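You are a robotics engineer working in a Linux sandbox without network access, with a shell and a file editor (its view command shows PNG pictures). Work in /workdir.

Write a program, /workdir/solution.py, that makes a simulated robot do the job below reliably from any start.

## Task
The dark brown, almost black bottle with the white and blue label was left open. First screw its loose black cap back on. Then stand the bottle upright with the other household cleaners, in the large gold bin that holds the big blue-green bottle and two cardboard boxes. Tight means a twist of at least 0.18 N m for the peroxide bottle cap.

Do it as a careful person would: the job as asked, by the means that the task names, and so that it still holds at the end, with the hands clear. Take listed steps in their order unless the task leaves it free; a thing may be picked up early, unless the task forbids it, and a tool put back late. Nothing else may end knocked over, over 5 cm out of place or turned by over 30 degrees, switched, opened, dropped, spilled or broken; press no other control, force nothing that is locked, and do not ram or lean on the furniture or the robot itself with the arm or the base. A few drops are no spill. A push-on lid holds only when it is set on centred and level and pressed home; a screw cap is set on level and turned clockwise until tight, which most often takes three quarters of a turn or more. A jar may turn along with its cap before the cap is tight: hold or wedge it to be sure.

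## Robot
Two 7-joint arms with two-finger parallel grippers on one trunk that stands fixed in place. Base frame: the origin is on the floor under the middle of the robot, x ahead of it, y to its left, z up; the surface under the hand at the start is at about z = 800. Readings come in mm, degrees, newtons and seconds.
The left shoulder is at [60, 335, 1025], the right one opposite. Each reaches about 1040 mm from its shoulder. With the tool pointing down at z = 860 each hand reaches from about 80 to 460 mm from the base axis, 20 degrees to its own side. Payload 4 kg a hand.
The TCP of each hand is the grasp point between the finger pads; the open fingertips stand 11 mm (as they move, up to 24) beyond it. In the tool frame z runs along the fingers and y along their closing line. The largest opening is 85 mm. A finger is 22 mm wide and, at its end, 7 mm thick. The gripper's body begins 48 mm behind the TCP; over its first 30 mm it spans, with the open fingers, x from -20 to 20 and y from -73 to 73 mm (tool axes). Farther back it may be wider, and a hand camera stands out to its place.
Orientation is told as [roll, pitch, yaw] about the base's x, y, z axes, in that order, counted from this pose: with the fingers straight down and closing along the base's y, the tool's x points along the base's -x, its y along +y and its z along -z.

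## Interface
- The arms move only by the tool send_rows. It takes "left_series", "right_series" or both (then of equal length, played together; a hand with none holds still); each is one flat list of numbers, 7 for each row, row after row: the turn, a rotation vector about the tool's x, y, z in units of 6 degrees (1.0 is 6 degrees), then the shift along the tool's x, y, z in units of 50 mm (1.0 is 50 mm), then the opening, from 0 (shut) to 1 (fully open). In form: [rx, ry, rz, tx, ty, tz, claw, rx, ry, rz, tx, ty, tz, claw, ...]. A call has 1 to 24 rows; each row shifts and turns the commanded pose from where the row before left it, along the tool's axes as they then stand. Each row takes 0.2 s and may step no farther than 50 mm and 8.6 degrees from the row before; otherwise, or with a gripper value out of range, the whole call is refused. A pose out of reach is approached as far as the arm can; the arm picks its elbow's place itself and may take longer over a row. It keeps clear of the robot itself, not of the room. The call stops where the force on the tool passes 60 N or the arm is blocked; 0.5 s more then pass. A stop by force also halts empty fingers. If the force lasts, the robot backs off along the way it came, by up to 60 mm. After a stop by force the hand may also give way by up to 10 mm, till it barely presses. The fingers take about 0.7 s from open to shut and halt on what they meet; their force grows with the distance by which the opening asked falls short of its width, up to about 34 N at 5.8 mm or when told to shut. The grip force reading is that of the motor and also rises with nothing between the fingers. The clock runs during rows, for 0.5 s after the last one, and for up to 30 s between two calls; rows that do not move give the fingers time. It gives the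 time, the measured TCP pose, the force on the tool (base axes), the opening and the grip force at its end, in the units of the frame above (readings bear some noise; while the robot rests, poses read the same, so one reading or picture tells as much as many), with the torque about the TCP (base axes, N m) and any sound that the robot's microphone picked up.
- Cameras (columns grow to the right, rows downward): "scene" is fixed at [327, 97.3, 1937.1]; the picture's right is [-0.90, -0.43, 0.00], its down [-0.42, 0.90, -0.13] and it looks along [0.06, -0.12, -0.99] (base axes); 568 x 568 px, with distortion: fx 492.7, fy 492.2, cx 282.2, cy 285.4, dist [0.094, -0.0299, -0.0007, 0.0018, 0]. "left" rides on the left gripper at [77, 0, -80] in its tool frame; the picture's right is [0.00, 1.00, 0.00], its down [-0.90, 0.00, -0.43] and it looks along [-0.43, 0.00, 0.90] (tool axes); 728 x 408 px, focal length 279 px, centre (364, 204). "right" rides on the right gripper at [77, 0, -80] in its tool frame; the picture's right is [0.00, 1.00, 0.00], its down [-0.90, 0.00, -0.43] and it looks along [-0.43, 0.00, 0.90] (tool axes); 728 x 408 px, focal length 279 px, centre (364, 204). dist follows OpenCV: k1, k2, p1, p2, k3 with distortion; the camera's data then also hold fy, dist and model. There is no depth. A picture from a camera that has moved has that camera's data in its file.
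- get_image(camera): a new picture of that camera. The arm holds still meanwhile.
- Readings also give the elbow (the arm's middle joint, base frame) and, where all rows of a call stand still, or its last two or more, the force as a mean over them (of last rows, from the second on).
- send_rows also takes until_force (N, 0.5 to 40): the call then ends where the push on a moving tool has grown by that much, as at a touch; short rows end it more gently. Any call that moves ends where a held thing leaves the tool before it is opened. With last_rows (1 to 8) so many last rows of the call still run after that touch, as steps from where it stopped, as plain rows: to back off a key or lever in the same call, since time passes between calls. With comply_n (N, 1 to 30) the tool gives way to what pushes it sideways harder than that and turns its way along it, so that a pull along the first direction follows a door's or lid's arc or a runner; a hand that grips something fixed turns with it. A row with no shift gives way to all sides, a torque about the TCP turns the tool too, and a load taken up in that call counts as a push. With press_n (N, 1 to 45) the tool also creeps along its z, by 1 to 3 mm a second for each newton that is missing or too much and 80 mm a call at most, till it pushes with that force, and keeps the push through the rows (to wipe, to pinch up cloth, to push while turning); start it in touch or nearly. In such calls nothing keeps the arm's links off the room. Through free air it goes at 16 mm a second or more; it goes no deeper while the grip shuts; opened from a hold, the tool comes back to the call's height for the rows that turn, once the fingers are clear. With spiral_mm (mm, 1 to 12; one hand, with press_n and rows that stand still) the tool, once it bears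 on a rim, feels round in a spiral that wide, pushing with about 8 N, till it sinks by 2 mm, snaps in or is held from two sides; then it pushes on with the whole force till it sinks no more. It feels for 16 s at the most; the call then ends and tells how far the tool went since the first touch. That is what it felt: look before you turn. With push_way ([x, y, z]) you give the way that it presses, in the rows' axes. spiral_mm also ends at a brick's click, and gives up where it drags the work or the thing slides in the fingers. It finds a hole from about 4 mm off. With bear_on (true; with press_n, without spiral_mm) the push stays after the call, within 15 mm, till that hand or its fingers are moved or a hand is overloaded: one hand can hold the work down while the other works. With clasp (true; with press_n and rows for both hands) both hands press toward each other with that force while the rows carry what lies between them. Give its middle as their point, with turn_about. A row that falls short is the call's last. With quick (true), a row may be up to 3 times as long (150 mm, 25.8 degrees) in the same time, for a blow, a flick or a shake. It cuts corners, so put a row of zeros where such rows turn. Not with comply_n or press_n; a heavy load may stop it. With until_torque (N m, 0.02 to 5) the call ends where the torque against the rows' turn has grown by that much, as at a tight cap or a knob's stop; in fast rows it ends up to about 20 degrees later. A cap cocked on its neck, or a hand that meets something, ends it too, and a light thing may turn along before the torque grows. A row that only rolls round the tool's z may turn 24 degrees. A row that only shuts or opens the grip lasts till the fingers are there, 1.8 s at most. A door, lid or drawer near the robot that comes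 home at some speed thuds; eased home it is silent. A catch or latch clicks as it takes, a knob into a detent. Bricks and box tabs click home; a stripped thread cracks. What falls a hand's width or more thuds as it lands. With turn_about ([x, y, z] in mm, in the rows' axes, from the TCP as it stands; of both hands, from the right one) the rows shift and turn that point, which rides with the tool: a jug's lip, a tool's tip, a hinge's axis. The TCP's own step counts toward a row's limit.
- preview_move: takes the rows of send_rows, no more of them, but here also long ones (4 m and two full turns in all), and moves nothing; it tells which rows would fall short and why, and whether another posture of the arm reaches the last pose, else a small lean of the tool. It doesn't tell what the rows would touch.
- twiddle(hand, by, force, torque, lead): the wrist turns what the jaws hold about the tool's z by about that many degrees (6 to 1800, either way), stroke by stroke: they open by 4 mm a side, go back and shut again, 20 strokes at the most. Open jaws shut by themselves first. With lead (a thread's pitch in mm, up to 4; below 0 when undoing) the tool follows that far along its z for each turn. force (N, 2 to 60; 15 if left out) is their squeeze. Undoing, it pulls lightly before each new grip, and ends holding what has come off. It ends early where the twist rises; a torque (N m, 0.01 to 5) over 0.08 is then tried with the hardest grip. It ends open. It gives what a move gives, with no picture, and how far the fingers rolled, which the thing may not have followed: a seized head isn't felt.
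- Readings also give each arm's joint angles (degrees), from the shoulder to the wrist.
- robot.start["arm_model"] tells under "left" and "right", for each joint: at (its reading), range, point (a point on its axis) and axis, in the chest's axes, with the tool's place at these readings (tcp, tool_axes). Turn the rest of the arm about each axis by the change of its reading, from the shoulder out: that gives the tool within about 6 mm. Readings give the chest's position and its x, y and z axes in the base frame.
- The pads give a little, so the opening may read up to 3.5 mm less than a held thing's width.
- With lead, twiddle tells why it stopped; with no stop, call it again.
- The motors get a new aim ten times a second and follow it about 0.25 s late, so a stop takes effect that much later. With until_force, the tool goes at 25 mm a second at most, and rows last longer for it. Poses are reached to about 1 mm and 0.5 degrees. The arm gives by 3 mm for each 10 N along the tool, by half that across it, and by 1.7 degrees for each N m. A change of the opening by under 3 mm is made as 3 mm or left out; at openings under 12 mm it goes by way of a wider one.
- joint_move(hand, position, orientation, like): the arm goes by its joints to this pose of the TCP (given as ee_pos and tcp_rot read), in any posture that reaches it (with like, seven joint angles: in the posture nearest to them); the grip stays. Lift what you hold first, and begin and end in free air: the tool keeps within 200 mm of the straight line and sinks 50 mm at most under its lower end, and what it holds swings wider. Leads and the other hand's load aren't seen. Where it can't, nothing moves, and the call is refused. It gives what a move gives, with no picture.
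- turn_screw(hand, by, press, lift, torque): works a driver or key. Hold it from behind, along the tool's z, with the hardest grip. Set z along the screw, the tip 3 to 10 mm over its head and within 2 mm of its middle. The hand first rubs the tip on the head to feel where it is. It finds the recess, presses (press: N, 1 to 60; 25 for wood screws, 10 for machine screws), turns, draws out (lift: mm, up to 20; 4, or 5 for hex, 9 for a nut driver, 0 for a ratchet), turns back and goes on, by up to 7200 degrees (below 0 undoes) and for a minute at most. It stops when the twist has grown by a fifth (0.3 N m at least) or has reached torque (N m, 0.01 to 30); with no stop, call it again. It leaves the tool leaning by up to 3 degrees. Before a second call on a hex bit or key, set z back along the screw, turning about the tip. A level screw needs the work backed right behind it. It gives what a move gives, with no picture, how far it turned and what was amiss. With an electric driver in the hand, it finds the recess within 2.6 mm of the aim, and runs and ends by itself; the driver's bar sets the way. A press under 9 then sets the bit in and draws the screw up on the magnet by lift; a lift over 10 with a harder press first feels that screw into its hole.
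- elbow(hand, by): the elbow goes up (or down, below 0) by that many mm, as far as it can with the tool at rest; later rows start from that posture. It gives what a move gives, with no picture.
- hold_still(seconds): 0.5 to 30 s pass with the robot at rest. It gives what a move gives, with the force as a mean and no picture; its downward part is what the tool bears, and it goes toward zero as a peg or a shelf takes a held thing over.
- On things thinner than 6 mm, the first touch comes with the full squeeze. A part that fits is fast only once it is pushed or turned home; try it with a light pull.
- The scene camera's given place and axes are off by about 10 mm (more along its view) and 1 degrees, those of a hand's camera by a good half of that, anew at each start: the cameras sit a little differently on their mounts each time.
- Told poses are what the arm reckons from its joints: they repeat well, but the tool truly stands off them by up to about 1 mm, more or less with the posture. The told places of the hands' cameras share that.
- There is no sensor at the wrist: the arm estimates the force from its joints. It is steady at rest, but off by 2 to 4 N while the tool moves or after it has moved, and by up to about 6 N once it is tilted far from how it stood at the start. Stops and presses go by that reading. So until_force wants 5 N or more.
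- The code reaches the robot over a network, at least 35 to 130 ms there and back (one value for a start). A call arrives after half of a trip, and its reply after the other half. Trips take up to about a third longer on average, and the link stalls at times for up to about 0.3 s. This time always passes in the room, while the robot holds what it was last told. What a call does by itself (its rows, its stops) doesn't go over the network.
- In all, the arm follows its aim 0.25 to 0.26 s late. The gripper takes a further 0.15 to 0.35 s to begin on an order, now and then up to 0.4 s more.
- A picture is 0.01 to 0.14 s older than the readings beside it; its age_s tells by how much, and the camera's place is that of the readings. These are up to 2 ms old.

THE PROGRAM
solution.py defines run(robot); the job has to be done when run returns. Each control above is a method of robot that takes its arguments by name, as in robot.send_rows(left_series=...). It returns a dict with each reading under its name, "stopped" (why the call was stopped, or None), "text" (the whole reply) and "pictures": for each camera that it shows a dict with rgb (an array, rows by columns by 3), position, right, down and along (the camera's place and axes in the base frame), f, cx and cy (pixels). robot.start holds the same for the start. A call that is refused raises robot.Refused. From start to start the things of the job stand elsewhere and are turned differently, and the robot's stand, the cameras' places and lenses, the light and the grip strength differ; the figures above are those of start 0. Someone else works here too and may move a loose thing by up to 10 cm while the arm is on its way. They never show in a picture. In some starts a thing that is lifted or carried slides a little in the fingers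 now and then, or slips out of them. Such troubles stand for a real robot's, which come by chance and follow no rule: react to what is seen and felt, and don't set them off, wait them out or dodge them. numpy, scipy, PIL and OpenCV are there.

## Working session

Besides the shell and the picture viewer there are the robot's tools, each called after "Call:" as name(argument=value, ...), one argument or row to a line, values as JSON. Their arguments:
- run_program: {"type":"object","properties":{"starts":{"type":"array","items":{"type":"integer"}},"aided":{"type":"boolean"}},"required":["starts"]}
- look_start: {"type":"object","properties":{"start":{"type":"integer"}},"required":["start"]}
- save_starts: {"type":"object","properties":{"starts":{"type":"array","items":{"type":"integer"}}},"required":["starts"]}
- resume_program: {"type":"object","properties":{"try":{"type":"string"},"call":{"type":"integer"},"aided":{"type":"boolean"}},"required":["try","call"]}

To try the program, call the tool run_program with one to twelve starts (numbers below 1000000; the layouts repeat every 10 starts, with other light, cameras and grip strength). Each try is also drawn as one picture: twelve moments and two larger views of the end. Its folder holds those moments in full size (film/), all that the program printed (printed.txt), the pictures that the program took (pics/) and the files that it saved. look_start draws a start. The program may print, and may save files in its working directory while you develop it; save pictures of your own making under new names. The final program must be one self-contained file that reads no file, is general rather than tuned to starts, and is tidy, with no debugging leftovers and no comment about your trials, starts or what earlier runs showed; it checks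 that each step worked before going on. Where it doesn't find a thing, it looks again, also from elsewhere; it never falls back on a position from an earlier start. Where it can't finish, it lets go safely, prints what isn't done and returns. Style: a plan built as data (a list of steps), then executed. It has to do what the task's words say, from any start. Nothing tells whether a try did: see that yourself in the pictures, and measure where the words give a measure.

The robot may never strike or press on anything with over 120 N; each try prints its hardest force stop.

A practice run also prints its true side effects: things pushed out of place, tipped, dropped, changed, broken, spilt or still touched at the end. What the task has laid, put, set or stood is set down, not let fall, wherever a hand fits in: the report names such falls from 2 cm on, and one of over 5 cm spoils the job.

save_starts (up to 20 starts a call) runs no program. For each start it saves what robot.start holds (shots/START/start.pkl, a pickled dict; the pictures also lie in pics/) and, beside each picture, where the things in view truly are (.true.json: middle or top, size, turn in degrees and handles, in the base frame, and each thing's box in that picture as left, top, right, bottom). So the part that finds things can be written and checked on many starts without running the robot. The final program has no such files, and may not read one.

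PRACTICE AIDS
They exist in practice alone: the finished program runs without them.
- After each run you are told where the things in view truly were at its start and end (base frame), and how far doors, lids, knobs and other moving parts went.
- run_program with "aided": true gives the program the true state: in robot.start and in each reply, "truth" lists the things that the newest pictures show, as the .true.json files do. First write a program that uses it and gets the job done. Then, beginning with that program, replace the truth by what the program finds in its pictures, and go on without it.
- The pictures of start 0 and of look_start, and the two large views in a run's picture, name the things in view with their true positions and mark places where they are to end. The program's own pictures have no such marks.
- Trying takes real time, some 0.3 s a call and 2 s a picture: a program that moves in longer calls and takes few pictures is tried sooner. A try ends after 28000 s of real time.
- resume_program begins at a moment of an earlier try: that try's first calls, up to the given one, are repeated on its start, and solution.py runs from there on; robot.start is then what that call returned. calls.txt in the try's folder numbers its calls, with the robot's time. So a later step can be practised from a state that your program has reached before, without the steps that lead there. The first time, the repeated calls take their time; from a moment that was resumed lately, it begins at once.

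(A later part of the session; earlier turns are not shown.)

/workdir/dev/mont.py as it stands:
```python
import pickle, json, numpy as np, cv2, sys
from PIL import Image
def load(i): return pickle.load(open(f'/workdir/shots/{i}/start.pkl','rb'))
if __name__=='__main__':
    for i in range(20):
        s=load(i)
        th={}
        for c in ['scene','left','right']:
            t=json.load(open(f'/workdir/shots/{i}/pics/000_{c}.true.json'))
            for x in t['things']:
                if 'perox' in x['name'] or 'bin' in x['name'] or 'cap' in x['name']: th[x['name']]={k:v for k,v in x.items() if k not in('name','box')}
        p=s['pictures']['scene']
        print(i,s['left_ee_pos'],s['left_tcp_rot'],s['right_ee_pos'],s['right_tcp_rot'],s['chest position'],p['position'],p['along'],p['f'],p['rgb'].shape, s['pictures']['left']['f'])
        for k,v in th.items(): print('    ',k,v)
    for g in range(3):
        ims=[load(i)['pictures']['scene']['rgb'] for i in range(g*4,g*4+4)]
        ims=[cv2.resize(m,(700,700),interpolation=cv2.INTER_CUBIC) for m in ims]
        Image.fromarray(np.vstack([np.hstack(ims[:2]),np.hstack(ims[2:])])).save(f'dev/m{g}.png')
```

View /workdir/dev/m0.png

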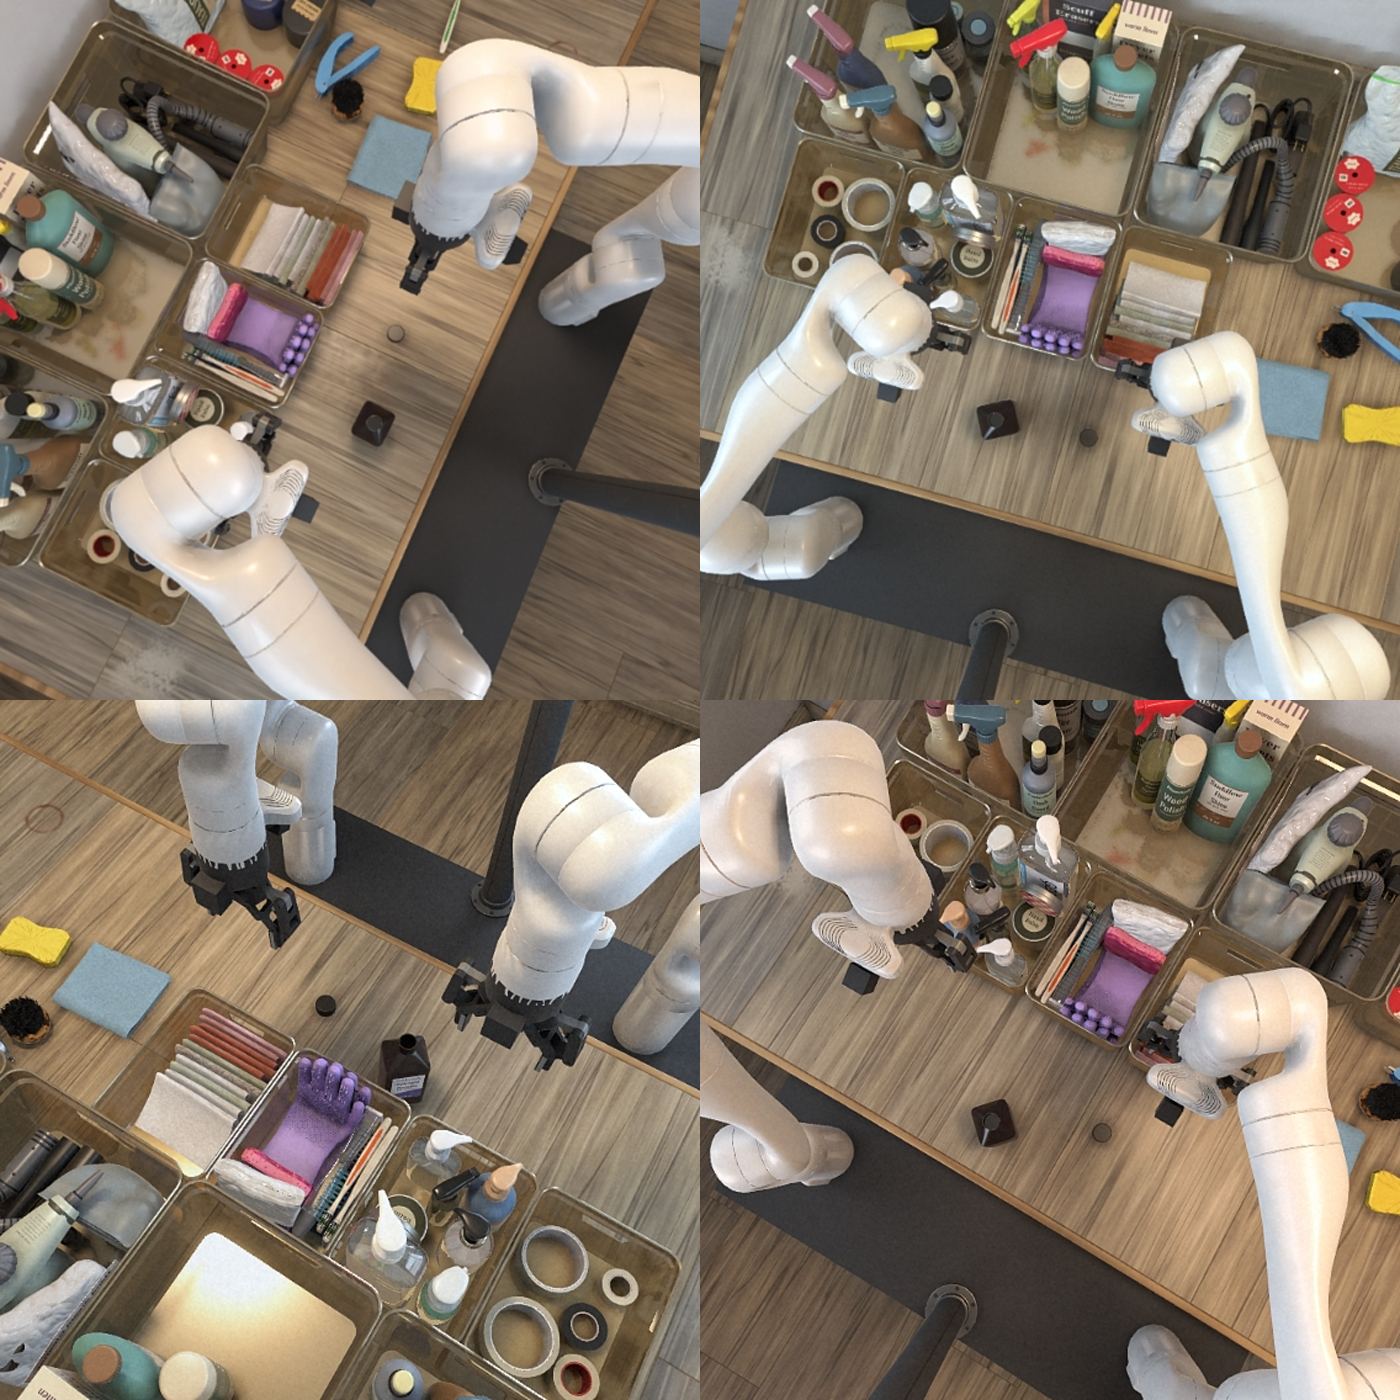

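View /workdir/dev/m1.png

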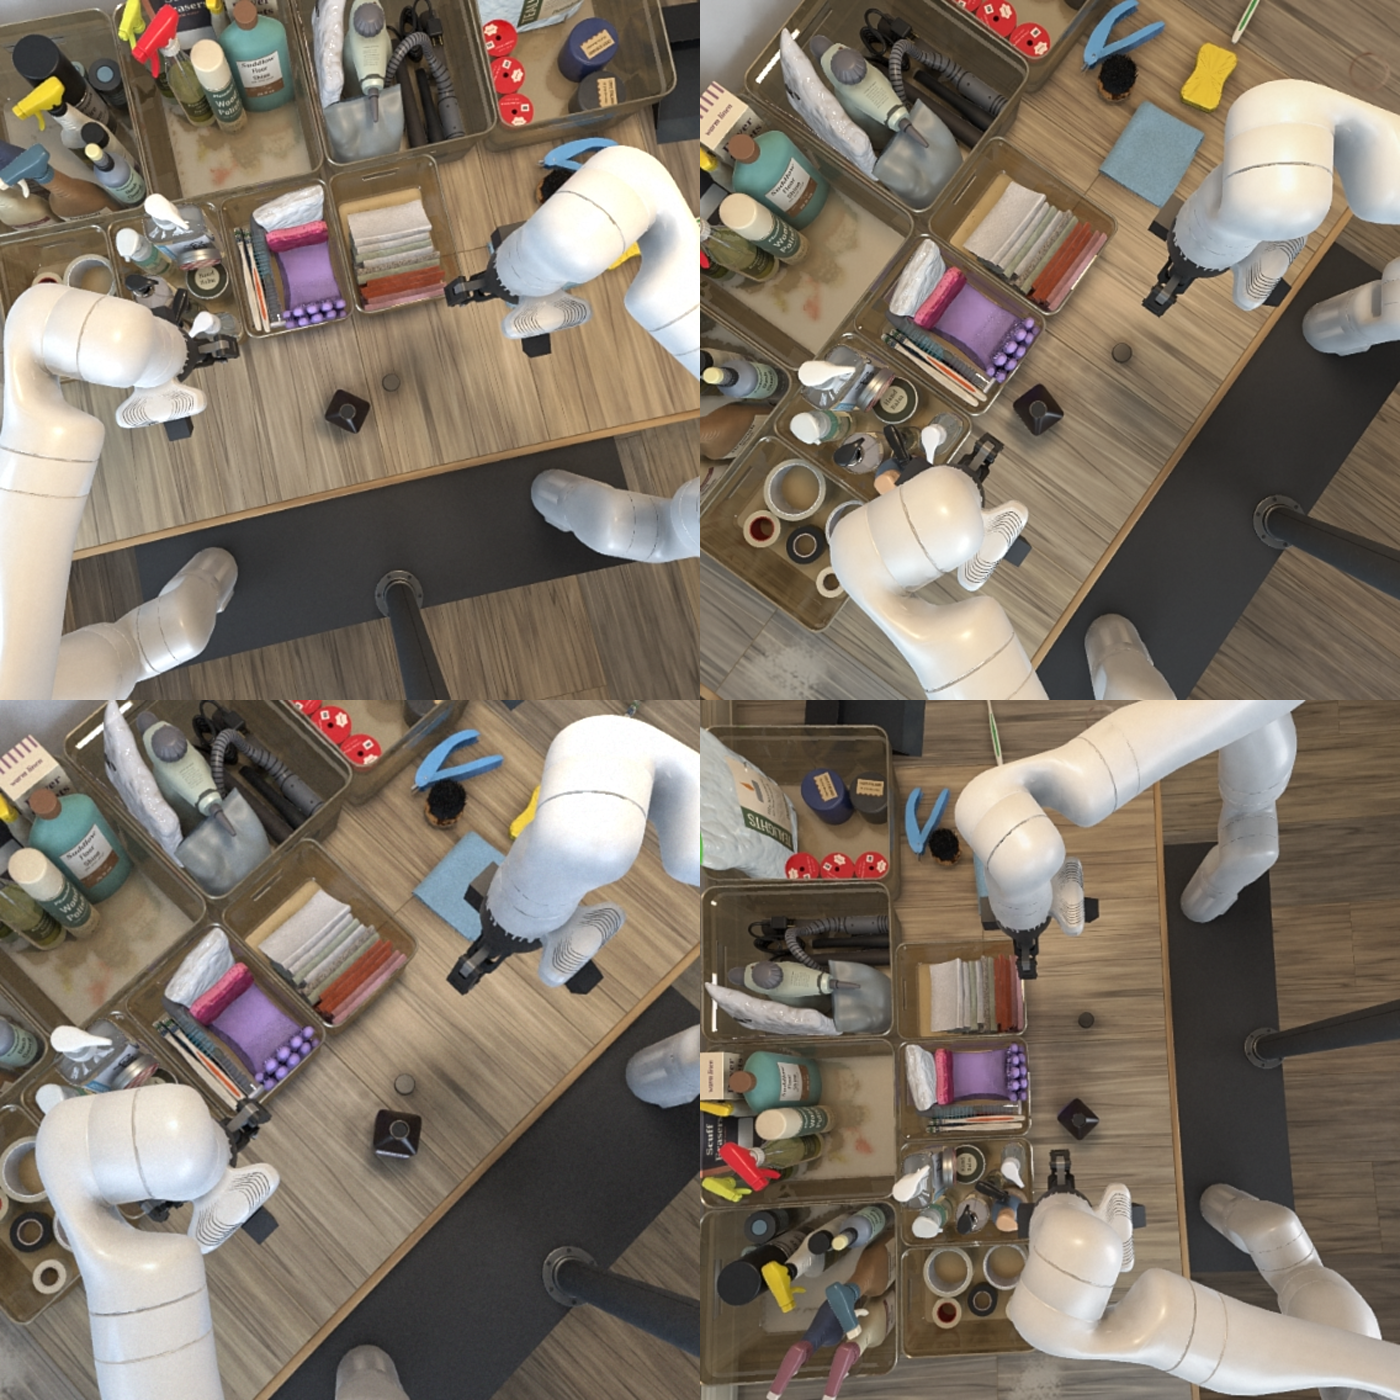

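View /workdir/dev/m2.png

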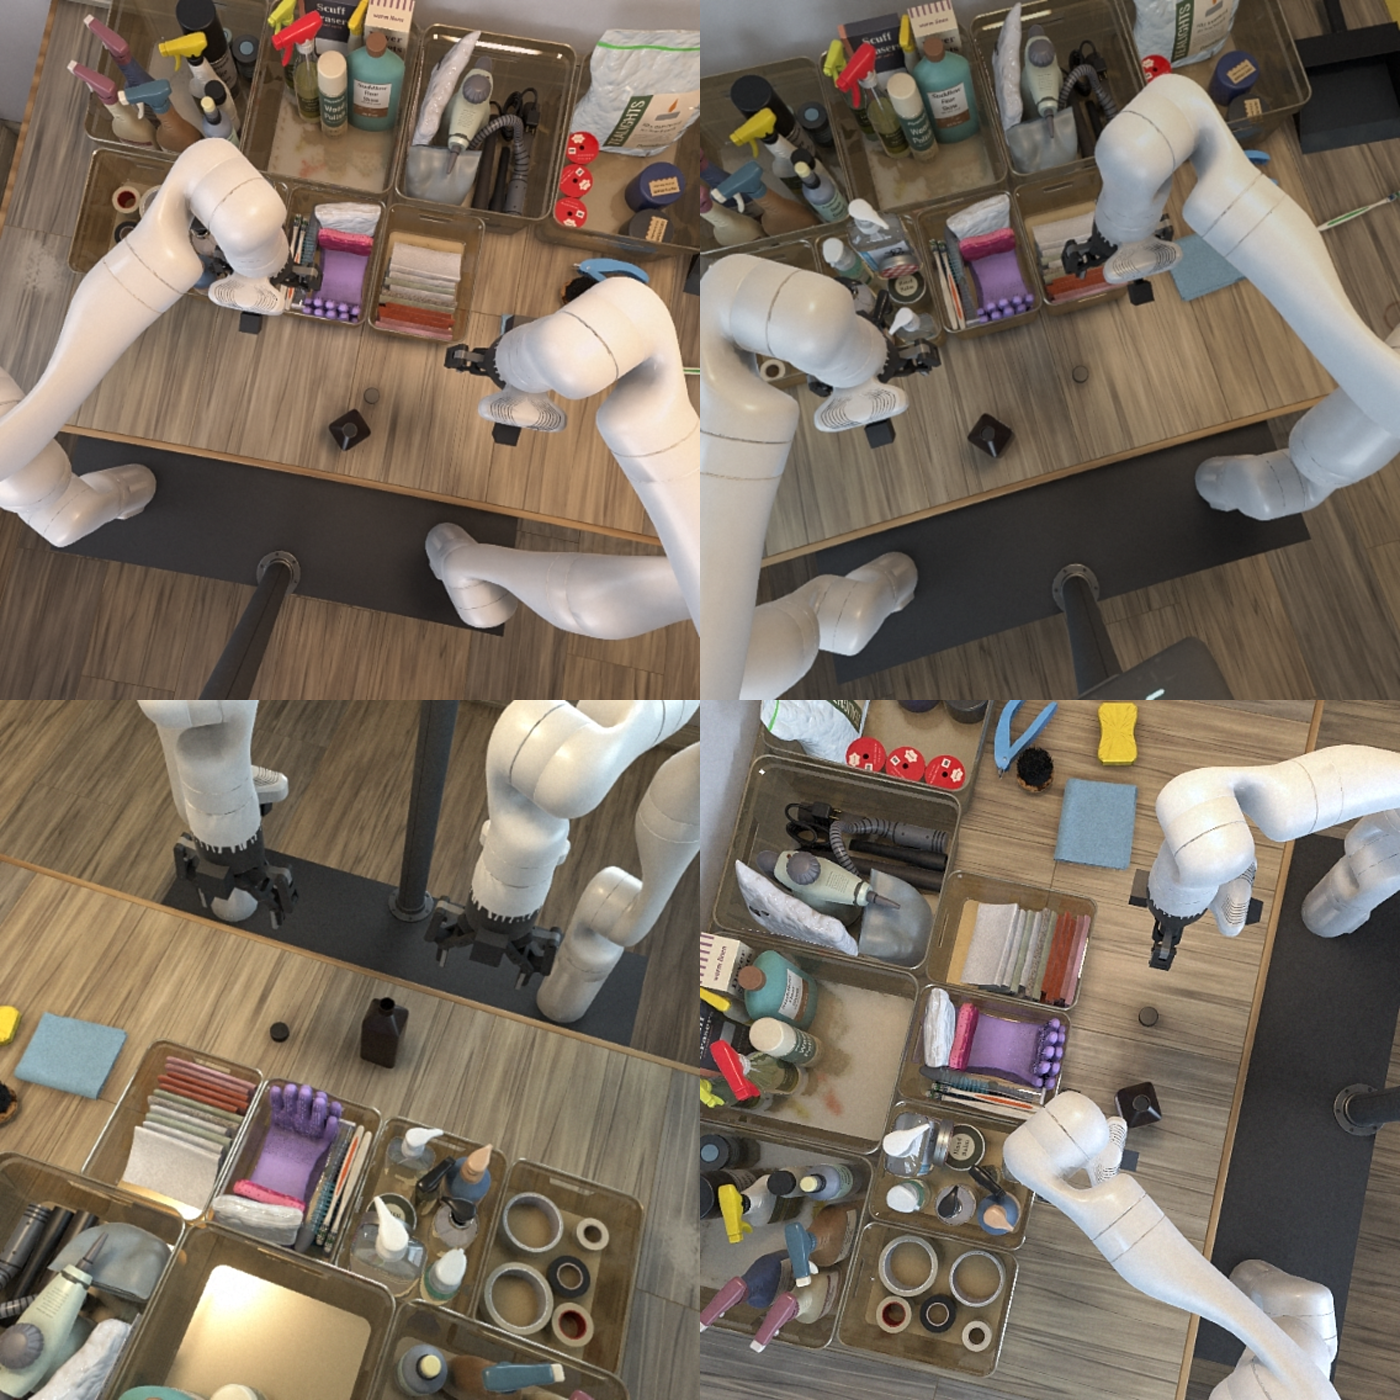

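```bash
cd /workdir && cat > dev/m2.py <<'EOF'
from mont import *
ims=[np.hstack([load(i)['pictures']['right']['rgb'],load(i)['pictures']['left']['rgb']]) for i in (0,2,8)]
Image.fromarray(np.vstack(ims)).save('/workdir/dev/h0.png')
import json
names={}
for i in range(20):
    for c in ['scene','left','right']:
        t=json.load(open(f'/workdir/shots/{i}/pics/000_{c}.true.json'))
        by=[x for x in t['things'] if x['name']=='household cleaner bin']
        for x in t['things']:
            if x['name'] not in names: names[x['name']]=(i,{k:v for k,v in x.items() if k not in ('name','box')})
for k,v in names.items(): print(k,v)
EOF
cd dev && python3 m2.py
```

```text
peroxide bottle (0, {'centre': [300.0, 55.0, 880.0], 'size': [64.0, 56.0, 160.0], 'yaw': -92.0, 'tilt': 0, 'foot_top_z': [800.0, 960.0]})
household cleaner bin (0, {'top': [855.0, 58.0, 803.0], 'size': [246.0, 279.0], 'yaw': -90.0})
pine hand soap bottle pump (0, {'centre': [494.0, 248.0, 973.0], 'moves': 'slides', 'axis': [0.0, 0.0, -1.0], 'now': -0.0, 'shut_open': [0.0, 13.0]})
small sanitizer bottle pump (0, {'centre': [485.0, 164.0, 959.0], 'moves': 'slides', 'axis': [0.0, 0.0, -1.0], 'now': -0.0, 'shut_open': [0.0, 13.0]})
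pumpkin hand wash bottle pump (0, {'centre': [566.0, 243.0, 977.0], 'moves': 'slides', 'axis': [0.0, 0.0, -1.0], 'now': -0.0, 'shut_open': [0.0, 13.0]})
large sanitizer bottle pump (0, {'centre': [642.0, 165.0, 1054.0], 'moves': 'slides', 'axis': [0.0, 0.0, -1.0], 'now': -0.0, 'shut_open': [0.0, 13.0]})
sanitizer spray bottle trigger (0, {'centre': [508.0, 208.0, 916.0], 'moves': 'turns', 'axis': [-0.47, -0.88, 0.0], 'pivot': [512.0, 206.0, 931.0], 'now': -0.0, 'shut_open': [0.0, 20.0]})
foaming soap bottle pump (0, {'centre': [638.0, 252.0, 956.0], 'moves': 'slides', 'axis': [0.0, 0.0, -1.0], 'now': -0.0, 'shut_open': [0.0, 13.0]})
small sanitizer bottle (0, {'centre': [489.0, 158.0, 869.0], 'size': [72.0, 43.0, 133.0], 'yaw': -90.0, 'tilt': 0, 'foot_top_z': [803.0, 936.0]})
sanitizer spray bottle (0, {'centre': [521.0, 200.0, 875.0], 'size': [44.0, 64.0, 145.0], 'yaw': -90.0, 'tilt': 0, 'foot_top_z': [803.0, 948.0]})
pine hand soap bottle (0, {'centre': [499.0, 246.0, 876.0], 'size': [63.0, 63.0, 147.0], 'yaw': -80.0, 'tilt': 0, 'foot_top_z': [803.0, 950.0]})
red checked tin (0, {'centre': [607.0, 159.0, 895.0], 'size': [74.0, 74.0, 18.0], 'yaw': -91.0, 'tilt': 95, 'foot_top_z': [852.0, 938.0]})
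pumpkin hand wash bottle (0, {'centre': [567.0, 248.0, 878.0], 'size': [62.0, 62.0, 151.0], 'yaw': -80.0, 'tilt': 0, 'foot_top_z': [803.0, 954.0]})
toothbrush (0, {'centre': [563.0, 88.0, 867.0], 'size': [188.0, 14.0, 16.0], 'yaw': 0.0, 'tilt': 0, 'foot_top_z': [859.0, 874.0]})
large sanitizer bottle (0, {'centre': [649.0, 171.0, 917.0], 'size': [96.0, 55.0, 228.0], 'yaw': -90.0, 'tilt': 0, 'foot_top_z': [803.0, 1031.0]})
cleaning rag (1, {'centre': [470.0, -124.0, 836.0], 'corners': [[496.0, -201.0, 804.0], [500.0, -51.0, 806.0], [460.0, -50.0, 875.0], [460.0, -200.0, 873.0]], 'top_z': 884.0, 'own_corners': [[500.0, -51.0, 806.0], [496.0, -54.0, 805.0], [492.0, -54.0, 804.0], [482.0, -51.0, 804.0]], 'lies_open': 0.11})
rag basket (1, {'centre': [571.0, -127.0, 859.0], 'size': [186.0, 245.0, 118.0], 'yaw': -90.0, 'tilt': 0, 'foot_top_z': [800.0, 918.0], 'handles': [[449.0, -127.0, 907.0], [694.0, -127.0, 907.0]]})
dish wand handle (5, {'centre': [572.0, 103.0, 870.0], 'size': [206.0, 28.0, 24.0], 'yaw': 0.0, 'tilt': 4, 'foot_top_z': [857.0, 883.0]})
scrubbing glove (8, {'centre': [548.0, -18.0, 845.0], 'corners': [[676.0, -66.0, 825.0], [677.0, 31.0, 827.0], [480.0, 40.0, 892.0], [469.0, -63.0, 916.0]], 'top_z': 949.0})
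scrubber basket (8, {'centre': [572.0, 12.0, 859.0], 'size': [186.0, 245.0, 118.0], 'yaw': -90.0, 'tilt': 0, 'foot_top_z': [800.0, 918.0], 'handles': [[449.0, 12.0, 907.0], [694.0, 12.0, 907.0]]})
peroxide bottle cap (10, {'centre': [330.0, -120.0, 808.0], 'size': [32.0, 32.0, 17.0], 'yaw': -90.0, 'tilt': 0, 'foot_top_z': [800.0, 817.0]})
```

View /workdir/dev/h0.png

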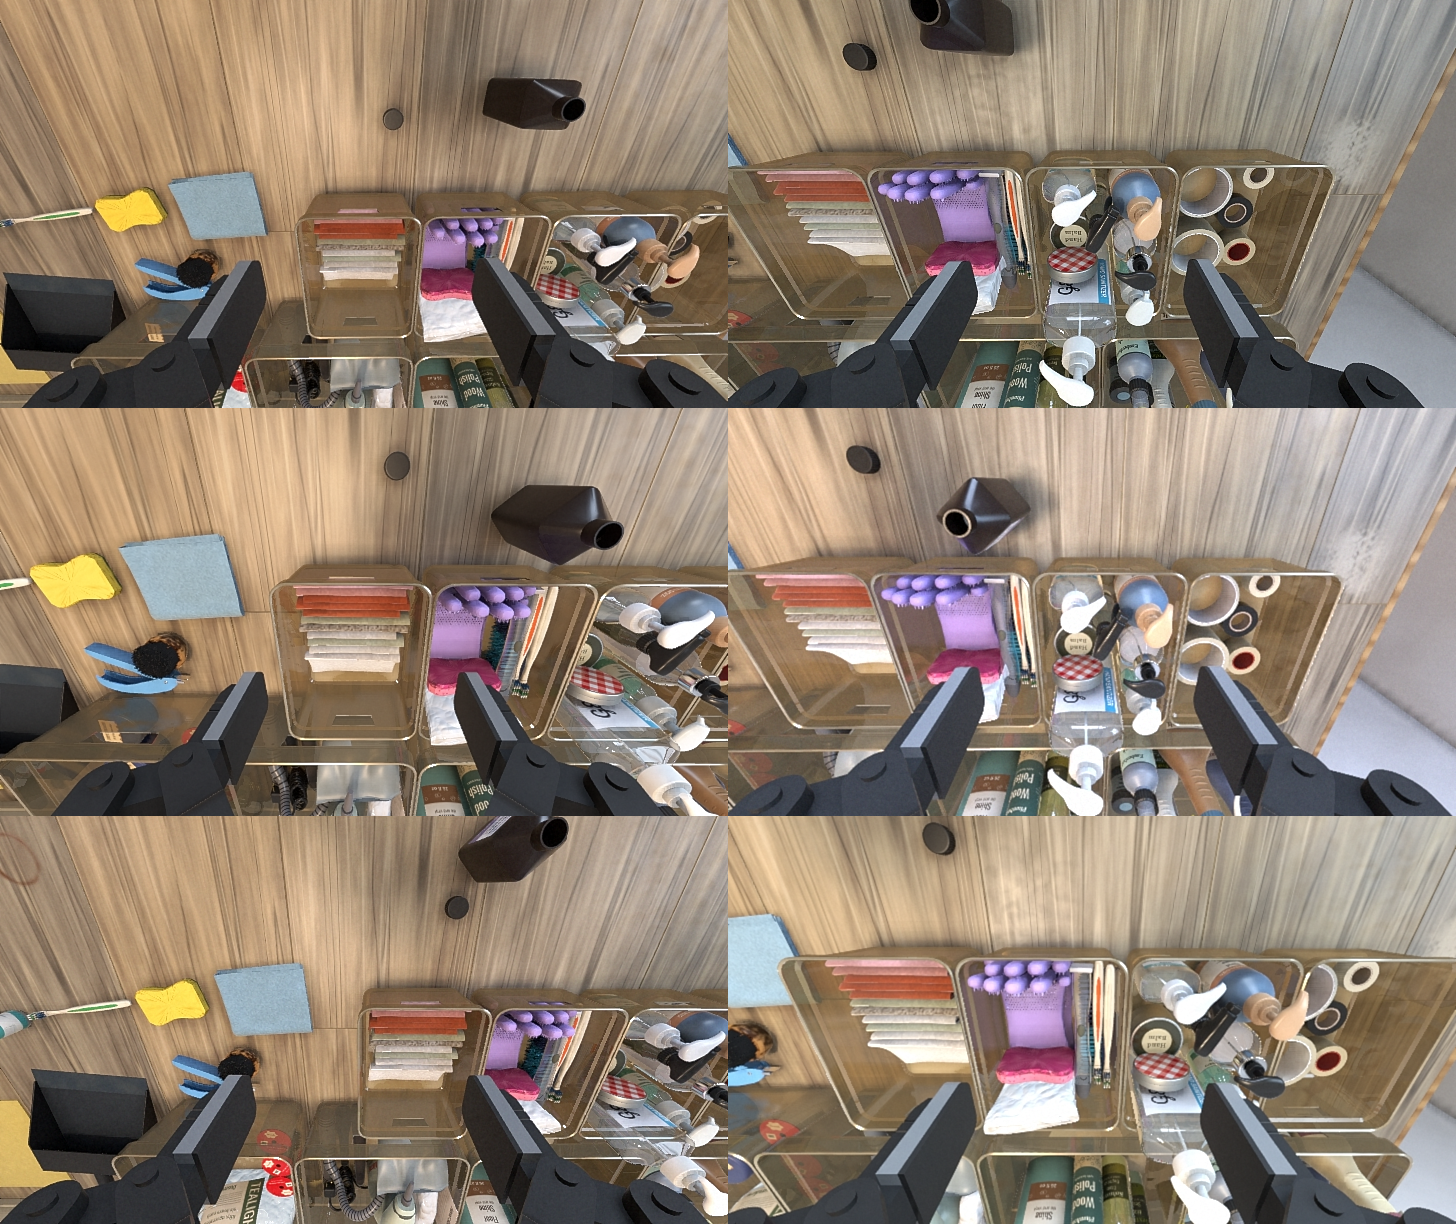

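```bash
cd /workdir/dev && cat > kin.py <<'EOF'
import numpy as np, pickle
from scipy.spatial.transform import Rotation as Rot
from scipy.optimize import least_squares
S=pickle.load(open('/workdir/shots/0/start.pkl','rb'))
CH=np.array([0,0,1025.])
R0=np.diag([-1.,1,-1])
def rot(ax,deg): 
    ax=np.asarray(ax,float); return Rot.from_rotvec(ax/np.linalg.norm(ax)*np.radians(deg)).as_matrix()
def fk(hand,q):
    m=S['arm_model'][hand]
    R=np.eye(3); t=np.zeros(3); pts=[]
    for i in range(7):
        p=np.array(m['point'][i]); pts.append(R@p+t+CH)
        Ri=rot(m['axis'][i],q[i]-m['at'][i])
        t=t+R@(p-Ri@p); R=R@Ri
    return R@np.array(m['tcp'])+t+CH, R@np.array(m['tool_axes']).T, np.array(pts)
def tool(az,tilt,flip=False):
    # tool z leans by tilt towards azimuth az; camera below/behind unless flip
    R=rot([0,0,1],az)@rot([0,1,0],-tilt)@R0
    return R@rot([0,0,1],180) if flip else R
def ik(hand,p,R,q0,w=0.02):
    m=S['arm_model'][hand]; lo,hi=np.array(m['range']).T
    def f(q):
        P,Q,_=fk(hand,q)
        return np.r_[P-p,Rot.from_matrix(Q@R.T).as_rotvec()*300,w*(q-q0)*0.1]
    r=least_squares(f,np.clip(q0,lo+3.1,hi-3.1),bounds=(lo+3,hi-3),max_nfev=60)
    return r.x,np.linalg.norm(r.fun[:6])
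if __name__=='__main__':
    np.set_printoptions(precision=0,suppress=True,linewidth=200)
    for i in (1,5,8):
        s=pickle.load(open(f'/workdir/shots/{i}/start.pkl','rb'))
        for h in ('left','right'):
            P,R,pts=fk(h,s[h+'_joint angles']); print(P,s[h+'_ee_pos'],pts[3],s[h+'_elbow'],s[h+'_joint angles'])
    print('right holds')
    for b in [(300,80),(300,0),(280,150),(330,50),(300,-50)]:
      for az in (60,75,90,105):
        for tilt in (55,65):
            q=np.array(S['right_joint angles'])
            p0=np.array(S['right_ee_pos']);p1=np.array([*b,850.])
            for s in np.linspace(0,1,8)[1:]:
                q,e=ik('right',p0+(p1-p0)*s,tool(az*s,tilt*s),q)
            print(b,az,tilt,q,round(e,1),fk('right',q)[2][3],fk('right',q)[2][5])
EOF
python3 kin.py
```

```text
[ 413.  202. 1154.] [413.1, 202.4, 1153.8] [ 145.  364. 1436.] [144.1, 364.0, 1436.0] [-17.1, 13.1, -48.5, 76.3, 9.8, 94.8, 150.2]
[ 437. -142. 1125.] [437.3, -141.4, 1124.8] [ 183. -327. 1427.] [183.0, -326.9, 1427.0] [4.3, 17.5, -32.0, 73.9, 9.2, 91.1, 145.0]
[ 405.  218. 1127.] [404.9, 218.2, 1127.1] [ 124.  360. 1440.] [124.1, 358.9, 1439.9] [-18.9, 10.2, -44.7, 83.5, 7.1, 89.2, 154.6]
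[ 349. -141. 1166.] [348.8, -141.3, 1166.0] [  90. -317. 1445.] [90.1, -317.0, 1443.9] [32.4, 4.4, -0.6, 79.9, 0.0, 95.7, 146.9]
[ 456.   64. 1138.] [455.5, 63.9, 1138.1] [ 212.  259. 1411.] [211.9, 259.0, 1410.9] [27.0, 23.7, -12.0, 60.1, 4.9, 96.7, 142.5]
[ 376. -265. 1184.] [376.2, -264.7, 1183.7] [ 170. -483. 1402.] [168.9, -482.9, 1400.9] [122.7, -27.3, 71.3, 81.1, 26.9, 106.5, 134.5]
right holds
(300, 80) 60 55 [ 13.  85. -87. 142. 142.  90.  83.] 24.8 [ 471. -250. 1067.] [ 188. -115. 1040.]
(300, 80) 60 65 [ 12. 102. -86. 142. 162.  96.  95.] 49.6 [ 467. -257.  945.] [ 189. -117.  990.]
(300, 80) 75 55 [ 52.  40.  13. 142.  39. -59. 172.] 16.8 [ 233. -121. 1347.] [ 253. -154. 1035.]
(300, 80) 75 65 [ 54.  53.  24. 142.  44. -86. 172.] 34.2 [ 263.  -58. 1274.] [ 269. -176.  982.]
(300, 80) 90 55 [ 165. -104.   80.  139.  122.   60.  144.] 0.0 [ 458. -427.  929.] [ 300. -173. 1028.]
(300, 80) 90 65 [ 57.  58.  40. 140.  61. -99. 172.] 0.0 [ 260.  -30. 1242.] [ 300. -201.  981.]
(300, 80) 105 55 [172. -55. 132. 127.  93. -17. 169.] 0.0 [ 402. -363. 1269.] [ 366. -165. 1028.]
(300, 80) 105 65 [158. -81. 112. 128. 104.   2. 172.] 0.0 [ 450. -473. 1097.] [ 373. -191.  981.]
(300, 0) 60 55 [ -7.  75. -87. 142. 131.  65.  91.] 73.3 [ 460. -392. 1140.] [ 248. -170. 1073.]
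(300, 0) 60 65 [-115.  -72. -113.  142.   51. -114.  142.] 98.2 [ 214.   42. 1149.] [ 286. -223.  995.]
(300, 0) 75 55 [ 26.  37.   5. 142.  61. -53. 172.] 48.7 [ 288. -223. 1362.] [ 298. -227. 1048.]
(300, 0) 75 65 [  48.   64.   48.  142.   68. -109.  172.] 61.8 [ 319.  -51. 1205.] [ 313. -265.  975.]
(300, 0) 90 55 [ 159. -123.   56.  142.  104.   83.  165.] 10.5 [ 395. -450.  800.] [ 315. -250. 1029.]
(300, 0) 90 65 [ 142. -119.   81.  142.  110.   53.  172.] 13.6 [ 359. -551.  827.] [ 319. -279.  979.]
(300, 0) 105 55 [158. -55. 132. 133. 112. -19. 160.] 0.0 [ 382. -441. 1273.] [ 366. -245. 1028.]
(300, 0) 105 65 [149. -71. 124. 132. 127. -14. 155.] 0.0 [ 407. -523. 1166.] [ 373. -271.  981.]
(280, 150) 60 55 [ 44.  48. -36. 138. 155.  63.  29.] 0.0 [ 289. -117. 1307.] [ 153.  -69. 1028.]
(280, 150) 60 65 [ 28.  81. -65. 142. 163.  98.  61.] 0.0 [ 429. -140. 1094.] [140. -93. 981.]
(280, 150) 75 55 [ 18.  60. -57. 137. 164.  54.  58.] 0.0 [ 407. -225. 1239.] [ 214.  -95. 1028.]
(280, 150) 75 65 [ 67.  52.  17. 142.  22. -82. 172.] 2.2 [ 196.  -25. 1281.] [ 209. -119.  981.]
(280, 150) 90 55 [ 48.  42.   3. 132.  49. -52. 172.] 0.0 [ 250. -126. 1340.] [ 280. -104. 1028.]
(280, 150) 90 65 [ 58.  52.  21. 135.  49. -81. 172.] 0.0 [ 242.  -51. 1283.] [ 280. -131.  981.]
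(280, 150) 105 55 [ 15.  50. -35. 121.  76. -26. 172.] 0.0 [ 372. -254. 1297.] [ 346.  -95. 1028.]
(280, 150) 105 65 [ 39.  50.   4. 123.  72. -66. 172.] 0.0 [ 317. -132. 1293.] [ 353. -121.  981.]
(330, 50) 60 55 [  1.  85. -87. 142. 142.  79.  90.] 29.8 [ 478. -337. 1070.] [ 230. -146. 1043.]
(330, 50) 60 65 [ -5. 103. -87. 142. 160.  79. 104.] 53.3 [ 468. -378.  934.] [ 245. -164.  988.]
(330, 50) 75 55 [ 44.  41.  16. 142.  48. -63. 172.] 12.8 [ 262. -141. 1343.] [ 280. -189. 1032.]
(330, 50) 75 65 [ 50.  56.  32. 142.  52. -92. 172.] 27.0 [ 291.  -68. 1259.] [ 293. -214.  981.]
(330, 50) 90 55 [172. -46. 142. 131.  80. -26. 172.] 25.0 [ 362. -355. 1318.] [ 359. -203. 1043.]
(330, 50) 90 65 [172. -51. 149. 129.  87. -39. 172.] 41.7 [ 384. -358. 1293.] [ 378. -227. 1007.]
(330, 50) 105 55 [163. -59. 127. 125. 125. -14. 141.] 0.0 [ 406. -419. 1248.] [ 396. -195. 1028.]
(330, 50) 105 65 [172. -56. 149. 124. 101. -41. 171.] 0.0 [ 407. -361. 1262.] [ 403. -221.  981.]
(300, -50) 60 55 [  2.  31. -23. 142.  51. -32. 172.] 95.5 [ 275. -327. 1386.] [ 294. -244. 1084.]
(300, -50) 60 65 [-143.  -68. -127.  142.   73. -114.  172.] 107.2 [ 363.  -82. 1179.] [ 307. -312.  973.]
(300, -50) 75 55 [172. -37. 165. 142.  82. -43. 172.] 61.4 [ 312. -347. 1362.] [ 318. -292. 1053.]
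(300, -50) 75 65 [132. -86. 116. 142. 172.  12. 109.] 67.2 [ 352. -631. 1058.] [ 321. -333.  963.]
(300, -50) 90 55 [ 149. -123.   55.  142.   94.   82.  172.] 17.8 [ 368. -508.  800.] [ 325. -299. 1032.]
(300, -50) 90 65 [133. -83. 115. 142. 144.   5. 139.] 16.7 [ 354. -626. 1081.] [ 324. -331.  977.]
(300, -50) 105 55 [ 161. -123.   42.  141.   86.   94.  172.] 40.9 [ 397. -442.  799.] [ 325. -280. 1059.]
(300, -50) 105 65 [ 154. -123.   51.  142.   89.   81.  172.] 66.9 [ 382. -482.  800.] [ 323. -289. 1042.]
```

```bash
cd /workdir/dev && cat > kin.py <<'EOF'
import numpy as np, pickle, cv2
S=pickle.load(open('/workdir/shots/0/start.pkl','rb'))
CH=np.array([0,0,1025.])
R0=np.diag([-1.,1,-1])
def rot(ax,deg): 
    ax=np.asarray(ax,float); return cv2.Rodrigues(ax/np.linalg.norm(ax)*np.radians(deg))[0]
M={h:{k:np.array(v,float) for k,v in S['arm_model'][h].items()} for h in ('left','right')}
def fk(hand,q):
    m=M[hand]
    R=np.eye(3); t=np.zeros(3); pts=[]; ax=[]
    for i in range(7):
        p=m['point'][i]; pts.append(R@p+t+CH); ax.append(R@m['axis'][i])
        Ri=rot(m['axis'][i],q[i]-m['at'][i])
        t=t+R@(p-Ri@p); R=R@Ri
    return R@m['tcp']+t+CH, R@m['tool_axes'].T, np.array(pts), np.array(ax)
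def tool(az,tilt,flip=False):
    R=rot([0,0,1],az)@rot([0,1,0],-tilt)@R0
    return R@rot([0,0,1],180) if flip else R
def ik(hand,p,R,q0,n=40):
    q=np.array(q0,float)
    for _ in range(n):
        P,Q,pts,ax=fk(hand,q)
        e=np.r_[p-P,cv2.Rodrigues(R@Q.T)[0].ravel()*300]
        if np.linalg.norm(e)<0.3: break
        J=np.vstack([np.cross(ax,P-pts).T,ax.T*300])
        d=J.T@np.linalg.solve(J@J.T+400*np.eye(6),e)
        q+=np.degrees(d)*min(1,0.5/np.abs(d).max())
    return (q+180)%360-180,np.linalg.norm(e)
def margin(hand,q):
    lo,hi=M[hand]['range'].T
    return np.minimum(q-lo,hi-q).min()
def sols(hand,p,R,n=60,seed=0):
    rng=np.random.default_rng(seed); lo,hi=M[hand]['range'].T; out=[]
    for _ in range(n):
        q,e=ik(hand,np.array(p,float),R,rng.uniform(lo,hi)*0.8)
        if e<1 and margin(hand,q)>0: out.append((margin(hand,q),q,fk(hand,q)[2]))
    return out
if __name__=='__main__':
    np.set_printoptions(precision=0,suppress=True,linewidth=200)
    for b in [(290,120),(290,40),(290,-40)]:
      for az in (60,90,105,120,135):
        for tilt,flip in ((60,False),(80,True)):
            o=[s for s in sols('right',[*b,850],tool(az,tilt,flip),120) if s[2][3][2]>1150 and s[1][1]>0]
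            o.sort(key=lambda s:-s[0])
            if o: print(b,az,tilt,flip,len(o),round(o[0][0]),o[0][1],'elbow',o[0][2][3],'wrist',o[0][2][5])
            else: print(b,az,tilt,flip,'none')
EOF
time python3 kin.py
```

```text
(290, 120) 60 60 False 13 1 [ 25.  73. -63. 144. 157.  90.  56.] elbow [ 427. -169. 1154.] wrist [ 156. -112. 1005.]
(290, 120) 60 80 True none
(290, 120) 90 60 False 34 11 [   2.   62.  -52.  134.   18.  -34. -128.] elbow [ 430. -324. 1224.] wrist [ 290. -148. 1005.]
(290, 120) 90 80 True 15 11 [  8.  73. -30. 134.  55. -65.  36.] elbow [ 458. -280. 1152.] wrist [ 290. -185.  904.]
(290, 120) 105 60 False 28 22 [  -8.   71.  -63.  123.   31.   -5. -126.] elbow [ 451. -391. 1170.] wrist [ 359. -139. 1005.]
(290, 120) 105 80 True 16 23 [ 14.  65. -16. 122.  81. -66.   8.] elbow [ 430. -242. 1205.] wrist [ 369. -174.  904.]
(290, 120) 120 60 False 36 35 [ -4.  68. -57. 110. -24.  22. -65.] elbow [ 446. -366. 1189.] wrist [ 424. -112. 1005.]
(290, 120) 120 80 True 21 38 [  3.  71. -34. 107. 114. -52. -17.] elbow [ 456. -316. 1167.] wrist [ 443. -144.  904.]
(290, 120) 135 60 False 33 49 [ -0.  72. -59.  96.  -6.  43. -75.] elbow [ 458. -341. 1161.] wrist [ 480.  -70. 1005.]
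(290, 120) 135 80 True 16 47 [ 11.  71. -27.  91. 128. -68. -32.] elbow [ 450. -259. 1166.] wrist [506. -95. 904.]
(290, 40) 60 60 False none
(290, 40) 60 80 True none
(290, 40) 90 60 False 35 3 [ -13.   64.  -52.  142.   26.  -31. -125.] elbow [ 425. -419. 1215.] wrist [ 290. -228. 1005.]
(290, 40) 90 80 True 13 5 [  -2.   72.  -21.  140. -111.   68. -144.] elbow [ 460. -348. 1155.] wrist [ 290. -265.  904.]
(290, 40) 105 60 False 40 16 [ -22.   73.  -66.  129.   69.    1. -157.] elbow [ 429. -489. 1151.] wrist [ 360. -219. 1005.]
(290, 40) 105 80 True 18 18 [ -1.  66. -19. 127.  93. -62.  11.] elbow [ 444. -342. 1196.] wrist [ 369. -254.  904.]
(290, 40) 120 60 False 36 28 [-18.  72. -64. 117.  -2.  24. -80.] elbow [ 435. -464. 1162.] wrist [ 424. -192. 1005.]
(290, 40) 120 80 True 16 33 [-10.  71. -36. 112. 125. -51. -19.] elbow [ 451. -403. 1162.] wrist [ 442. -224.  904.]
(290, 40) 135 60 False 34 42 [ -8.  66. -53. 103. -14.  46. -63.] elbow [ 438. -394. 1199.] wrist [ 480. -150. 1005.]
(290, 40) 135 80 True 17 43 [  4.  68. -24.  98. 132. -72. -26.] elbow [ 450. -311. 1182.] wrist [ 506. -175.  904.]
(290, -40) 60 60 False none
(290, -40) 60 80 True none
(290, -40) 90 60 False none
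(290, -40) 90 80 True 11 4 [ -21.   73.  -20.  141.  -94.   58. -147.] elbow [ 434. -476. 1150.] wrist [ 290. -345.  904.]
(290, -40) 105 60 False 35 12 [-36.  73. -65. 133.   8.  10. -89.] elbow [ 377. -575. 1155.] wrist [ 359. -299. 1005.]
(290, -40) 105 80 True 21 17 [-27.  72. -33. 128. 116. -45.  -0.] elbow [ 414. -516. 1157.] wrist [ 369. -335.  904.]
(290, -40) 120 60 False 34 24 [-27.  65. -56. 121. -15.  32. -60.] elbow [ 394. -512. 1205.] wrist [ 424. -272. 1005.]
(290, -40) 120 80 True 19 30 [-21.  71. -35. 115. 137. -54. -23.] elbow [ 428. -480. 1164.] wrist [ 442. -304.  904.]
(290, -40) 135 60 False 35 37 [-20.  67. -55. 108.  -6.  49. -63.] elbow [ 418. -472. 1195.] wrist [ 480. -230. 1005.]
(290, -40) 135 80 True 18 38 [ -4.  67. -20. 102. 137. -76. -22.] elbow [ 444. -362. 1193.] wrist [ 506. -255.  904.]
real	0m7.741s
user	0m7.759s
sys	0m0.050s
```

```bash
cd /workdir/dev && cat > lib0.py <<'EOF'
import pickle
import numpy as np, cv2
np.set_printoptions(precision=2,suppress=True,linewidth=200)
DOWN=np.diag([-1.,1,-1])
def rot(ax,deg):
    ax=np.asarray(ax,float); return cv2.Rodrigues(ax/np.linalg.norm(ax)*np.radians(deg))[0]
def rotvec(R): return np.degrees(cv2.Rodrigues(R)[0].ravel())
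X,Y,Z=np.eye(3)
def from_rpy(r): return rot(Z,r[2])@rot(Y,r[1])@rot(X,r[0])@DOWN
def to_rpy(R):
    m=R@DOWN
    return list(np.degrees([np.arctan2(m[2,1],m[2,2]),-np.arcsin(m[2,0]),np.arctan2(m[1,0],m[0,0])]))
def tool(az=0,tilt=0,roll=0): return rot(Z,az)@rot(Y,-tilt)@DOWN@rot(Z,roll)
class Rig:
    def __init__(s,robot):
        s.r=robot; s.last=robot.start; s.claw={'left':1.,'right':1.}; s.shots=[]
    def pose(s,h): return np.array(s.last[h+'_ee_pos']),from_rpy(s.last[h+'_tcp_rot'])
    def note(s,rep,tag,h=None):
        s.last=rep
        for a in ([h] if h else ['left','right']):
            print(f"{rep['time_s']:.1f} {tag} {a} p={rep[a+'_ee_pos']} r={rep[a+'_tcp_rot']} F={rep[a+'_force']} M={rep[a+'_moment']} w={rep[a+'_gripper_width']} g={rep[a+'_finger_force']} q={rep[a+'_joint angles']} stop={rep['stopped']} pics={list(rep.get('pictures',{}))}")
        return rep
    def rows(s,h,p,R,step=40,turn=7.5):
        p0,Q=s.pose(h); d=np.asarray(p,float)-p0; rv=rotvec(Q.T@R)
        n=max(1,int(np.ceil(max(np.linalg.norm(d)/step,np.linalg.norm(rv)/turn))))
        out=[]
        for i in range(n):
            out.append([*(rv/n/6),*(Q.T@d/n/50),s.claw[h]]); Q=Q@cv2.Rodrigues(np.radians(rv/n))[0]
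        return out
    def send(s,h,rows,tag='rows',**kw):
        for i in range(0,len(rows),24):
            rep=s.note(s.r.send_rows(**{h+'_series':[float(v) for r in rows[i:i+24] for v in r]},**kw),tag,h)
            if rep['stopped']: break
        return rep
    def go(s,h,p,R=None,step=40,turn=7.5,**kw):
        R=s.pose(h)[1] if R is None else R
        return s.send(h,s.rows(h,p,R,step,turn),f'go{np.round(p,1)}',**kw)
    def grip(s,h,c,n=1):
        s.claw[h]=c; return s.send(h,[[0]*6+[c]]*n,'grip')
    def look(s,c,tag=''):
        rep=s.r.get_image(camera=c); s.last=rep if 'left_ee_pos' in rep else s.last
        s.shots.append(dict(cam=c,tag=tag,pic=rep['pictures'][c],truth=rep.get('truth'),**{k:v for k,v in s.last.items() if k.startswith(('left_','right_'))}))
        return rep['pictures'][c]
    def save(s): pickle.dump(s.shots,open('shots.pkl','wb'))
def truth(rep,name):
    t=rep['truth']
    if isinstance(t,dict): t=t.get('things',t)
    for x in t:
        if x['name']==name: return x
EOF
cat > e1.py <<'EOF'
def run(robot):
    g=Rig(robot)
    print(type(robot.start['truth']), str(robot.start['truth'])[:600])
    b=np.array(truth(robot.start,'peroxide bottle')['centre']); y0=truth(robot.start,'household cleaner bin')['top'][1]
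    try:
        rep=g.go('right',[330,-330,1150],tool(0,0))
        print(rep['text']); print(list(rep))
        for p,R in [([b[0],b[1],1060],tool()),([b[0],b[1],1010],tool()),([b[0]+30,b[1],1010],tool(60)),([b[0],b[1],1010],tool(120)),([b[0],b[1],1010],tool(180))]:
            g.go('left',p,R); g.look('left','bottle')
        g.go('left',[450,y0,1200],tool(180))
        for p,R in [([560,y0,1220],tool(0,15,180)),([650,y0-20,1200],tool(-10,25,180)),([720,y0-60,1180],tool(-15,30,180)),([720,y0+40,1180],tool(-15,30,180)),([760,y0-40,1130],tool(-20,35,180))]:
            g.go('left',p,R); g.look('left','bin')
        g.look('scene')
        g.go('left',[500,y0+100,1220],tool(0,15,180))
        g.go('left',[330,250,1100],tool(0,0,180))
        g.go('right',[b[0]+60,b[1]-200,1000],tool(110,30))
        g.go('right',[b[0]+60,b[1]-110,915],tool(120,60)); g.look('right','side'); g.look('left','other hand'); g.look('scene')
        g.go('left',[300,150,1080],tool(-90,40,180)); g.look('left','other hand');g.look('right','other hand')
    finally:
        g.save()
EOF
cat lib0.py e1.py > ../solution.py
```

```text
(no output)
```

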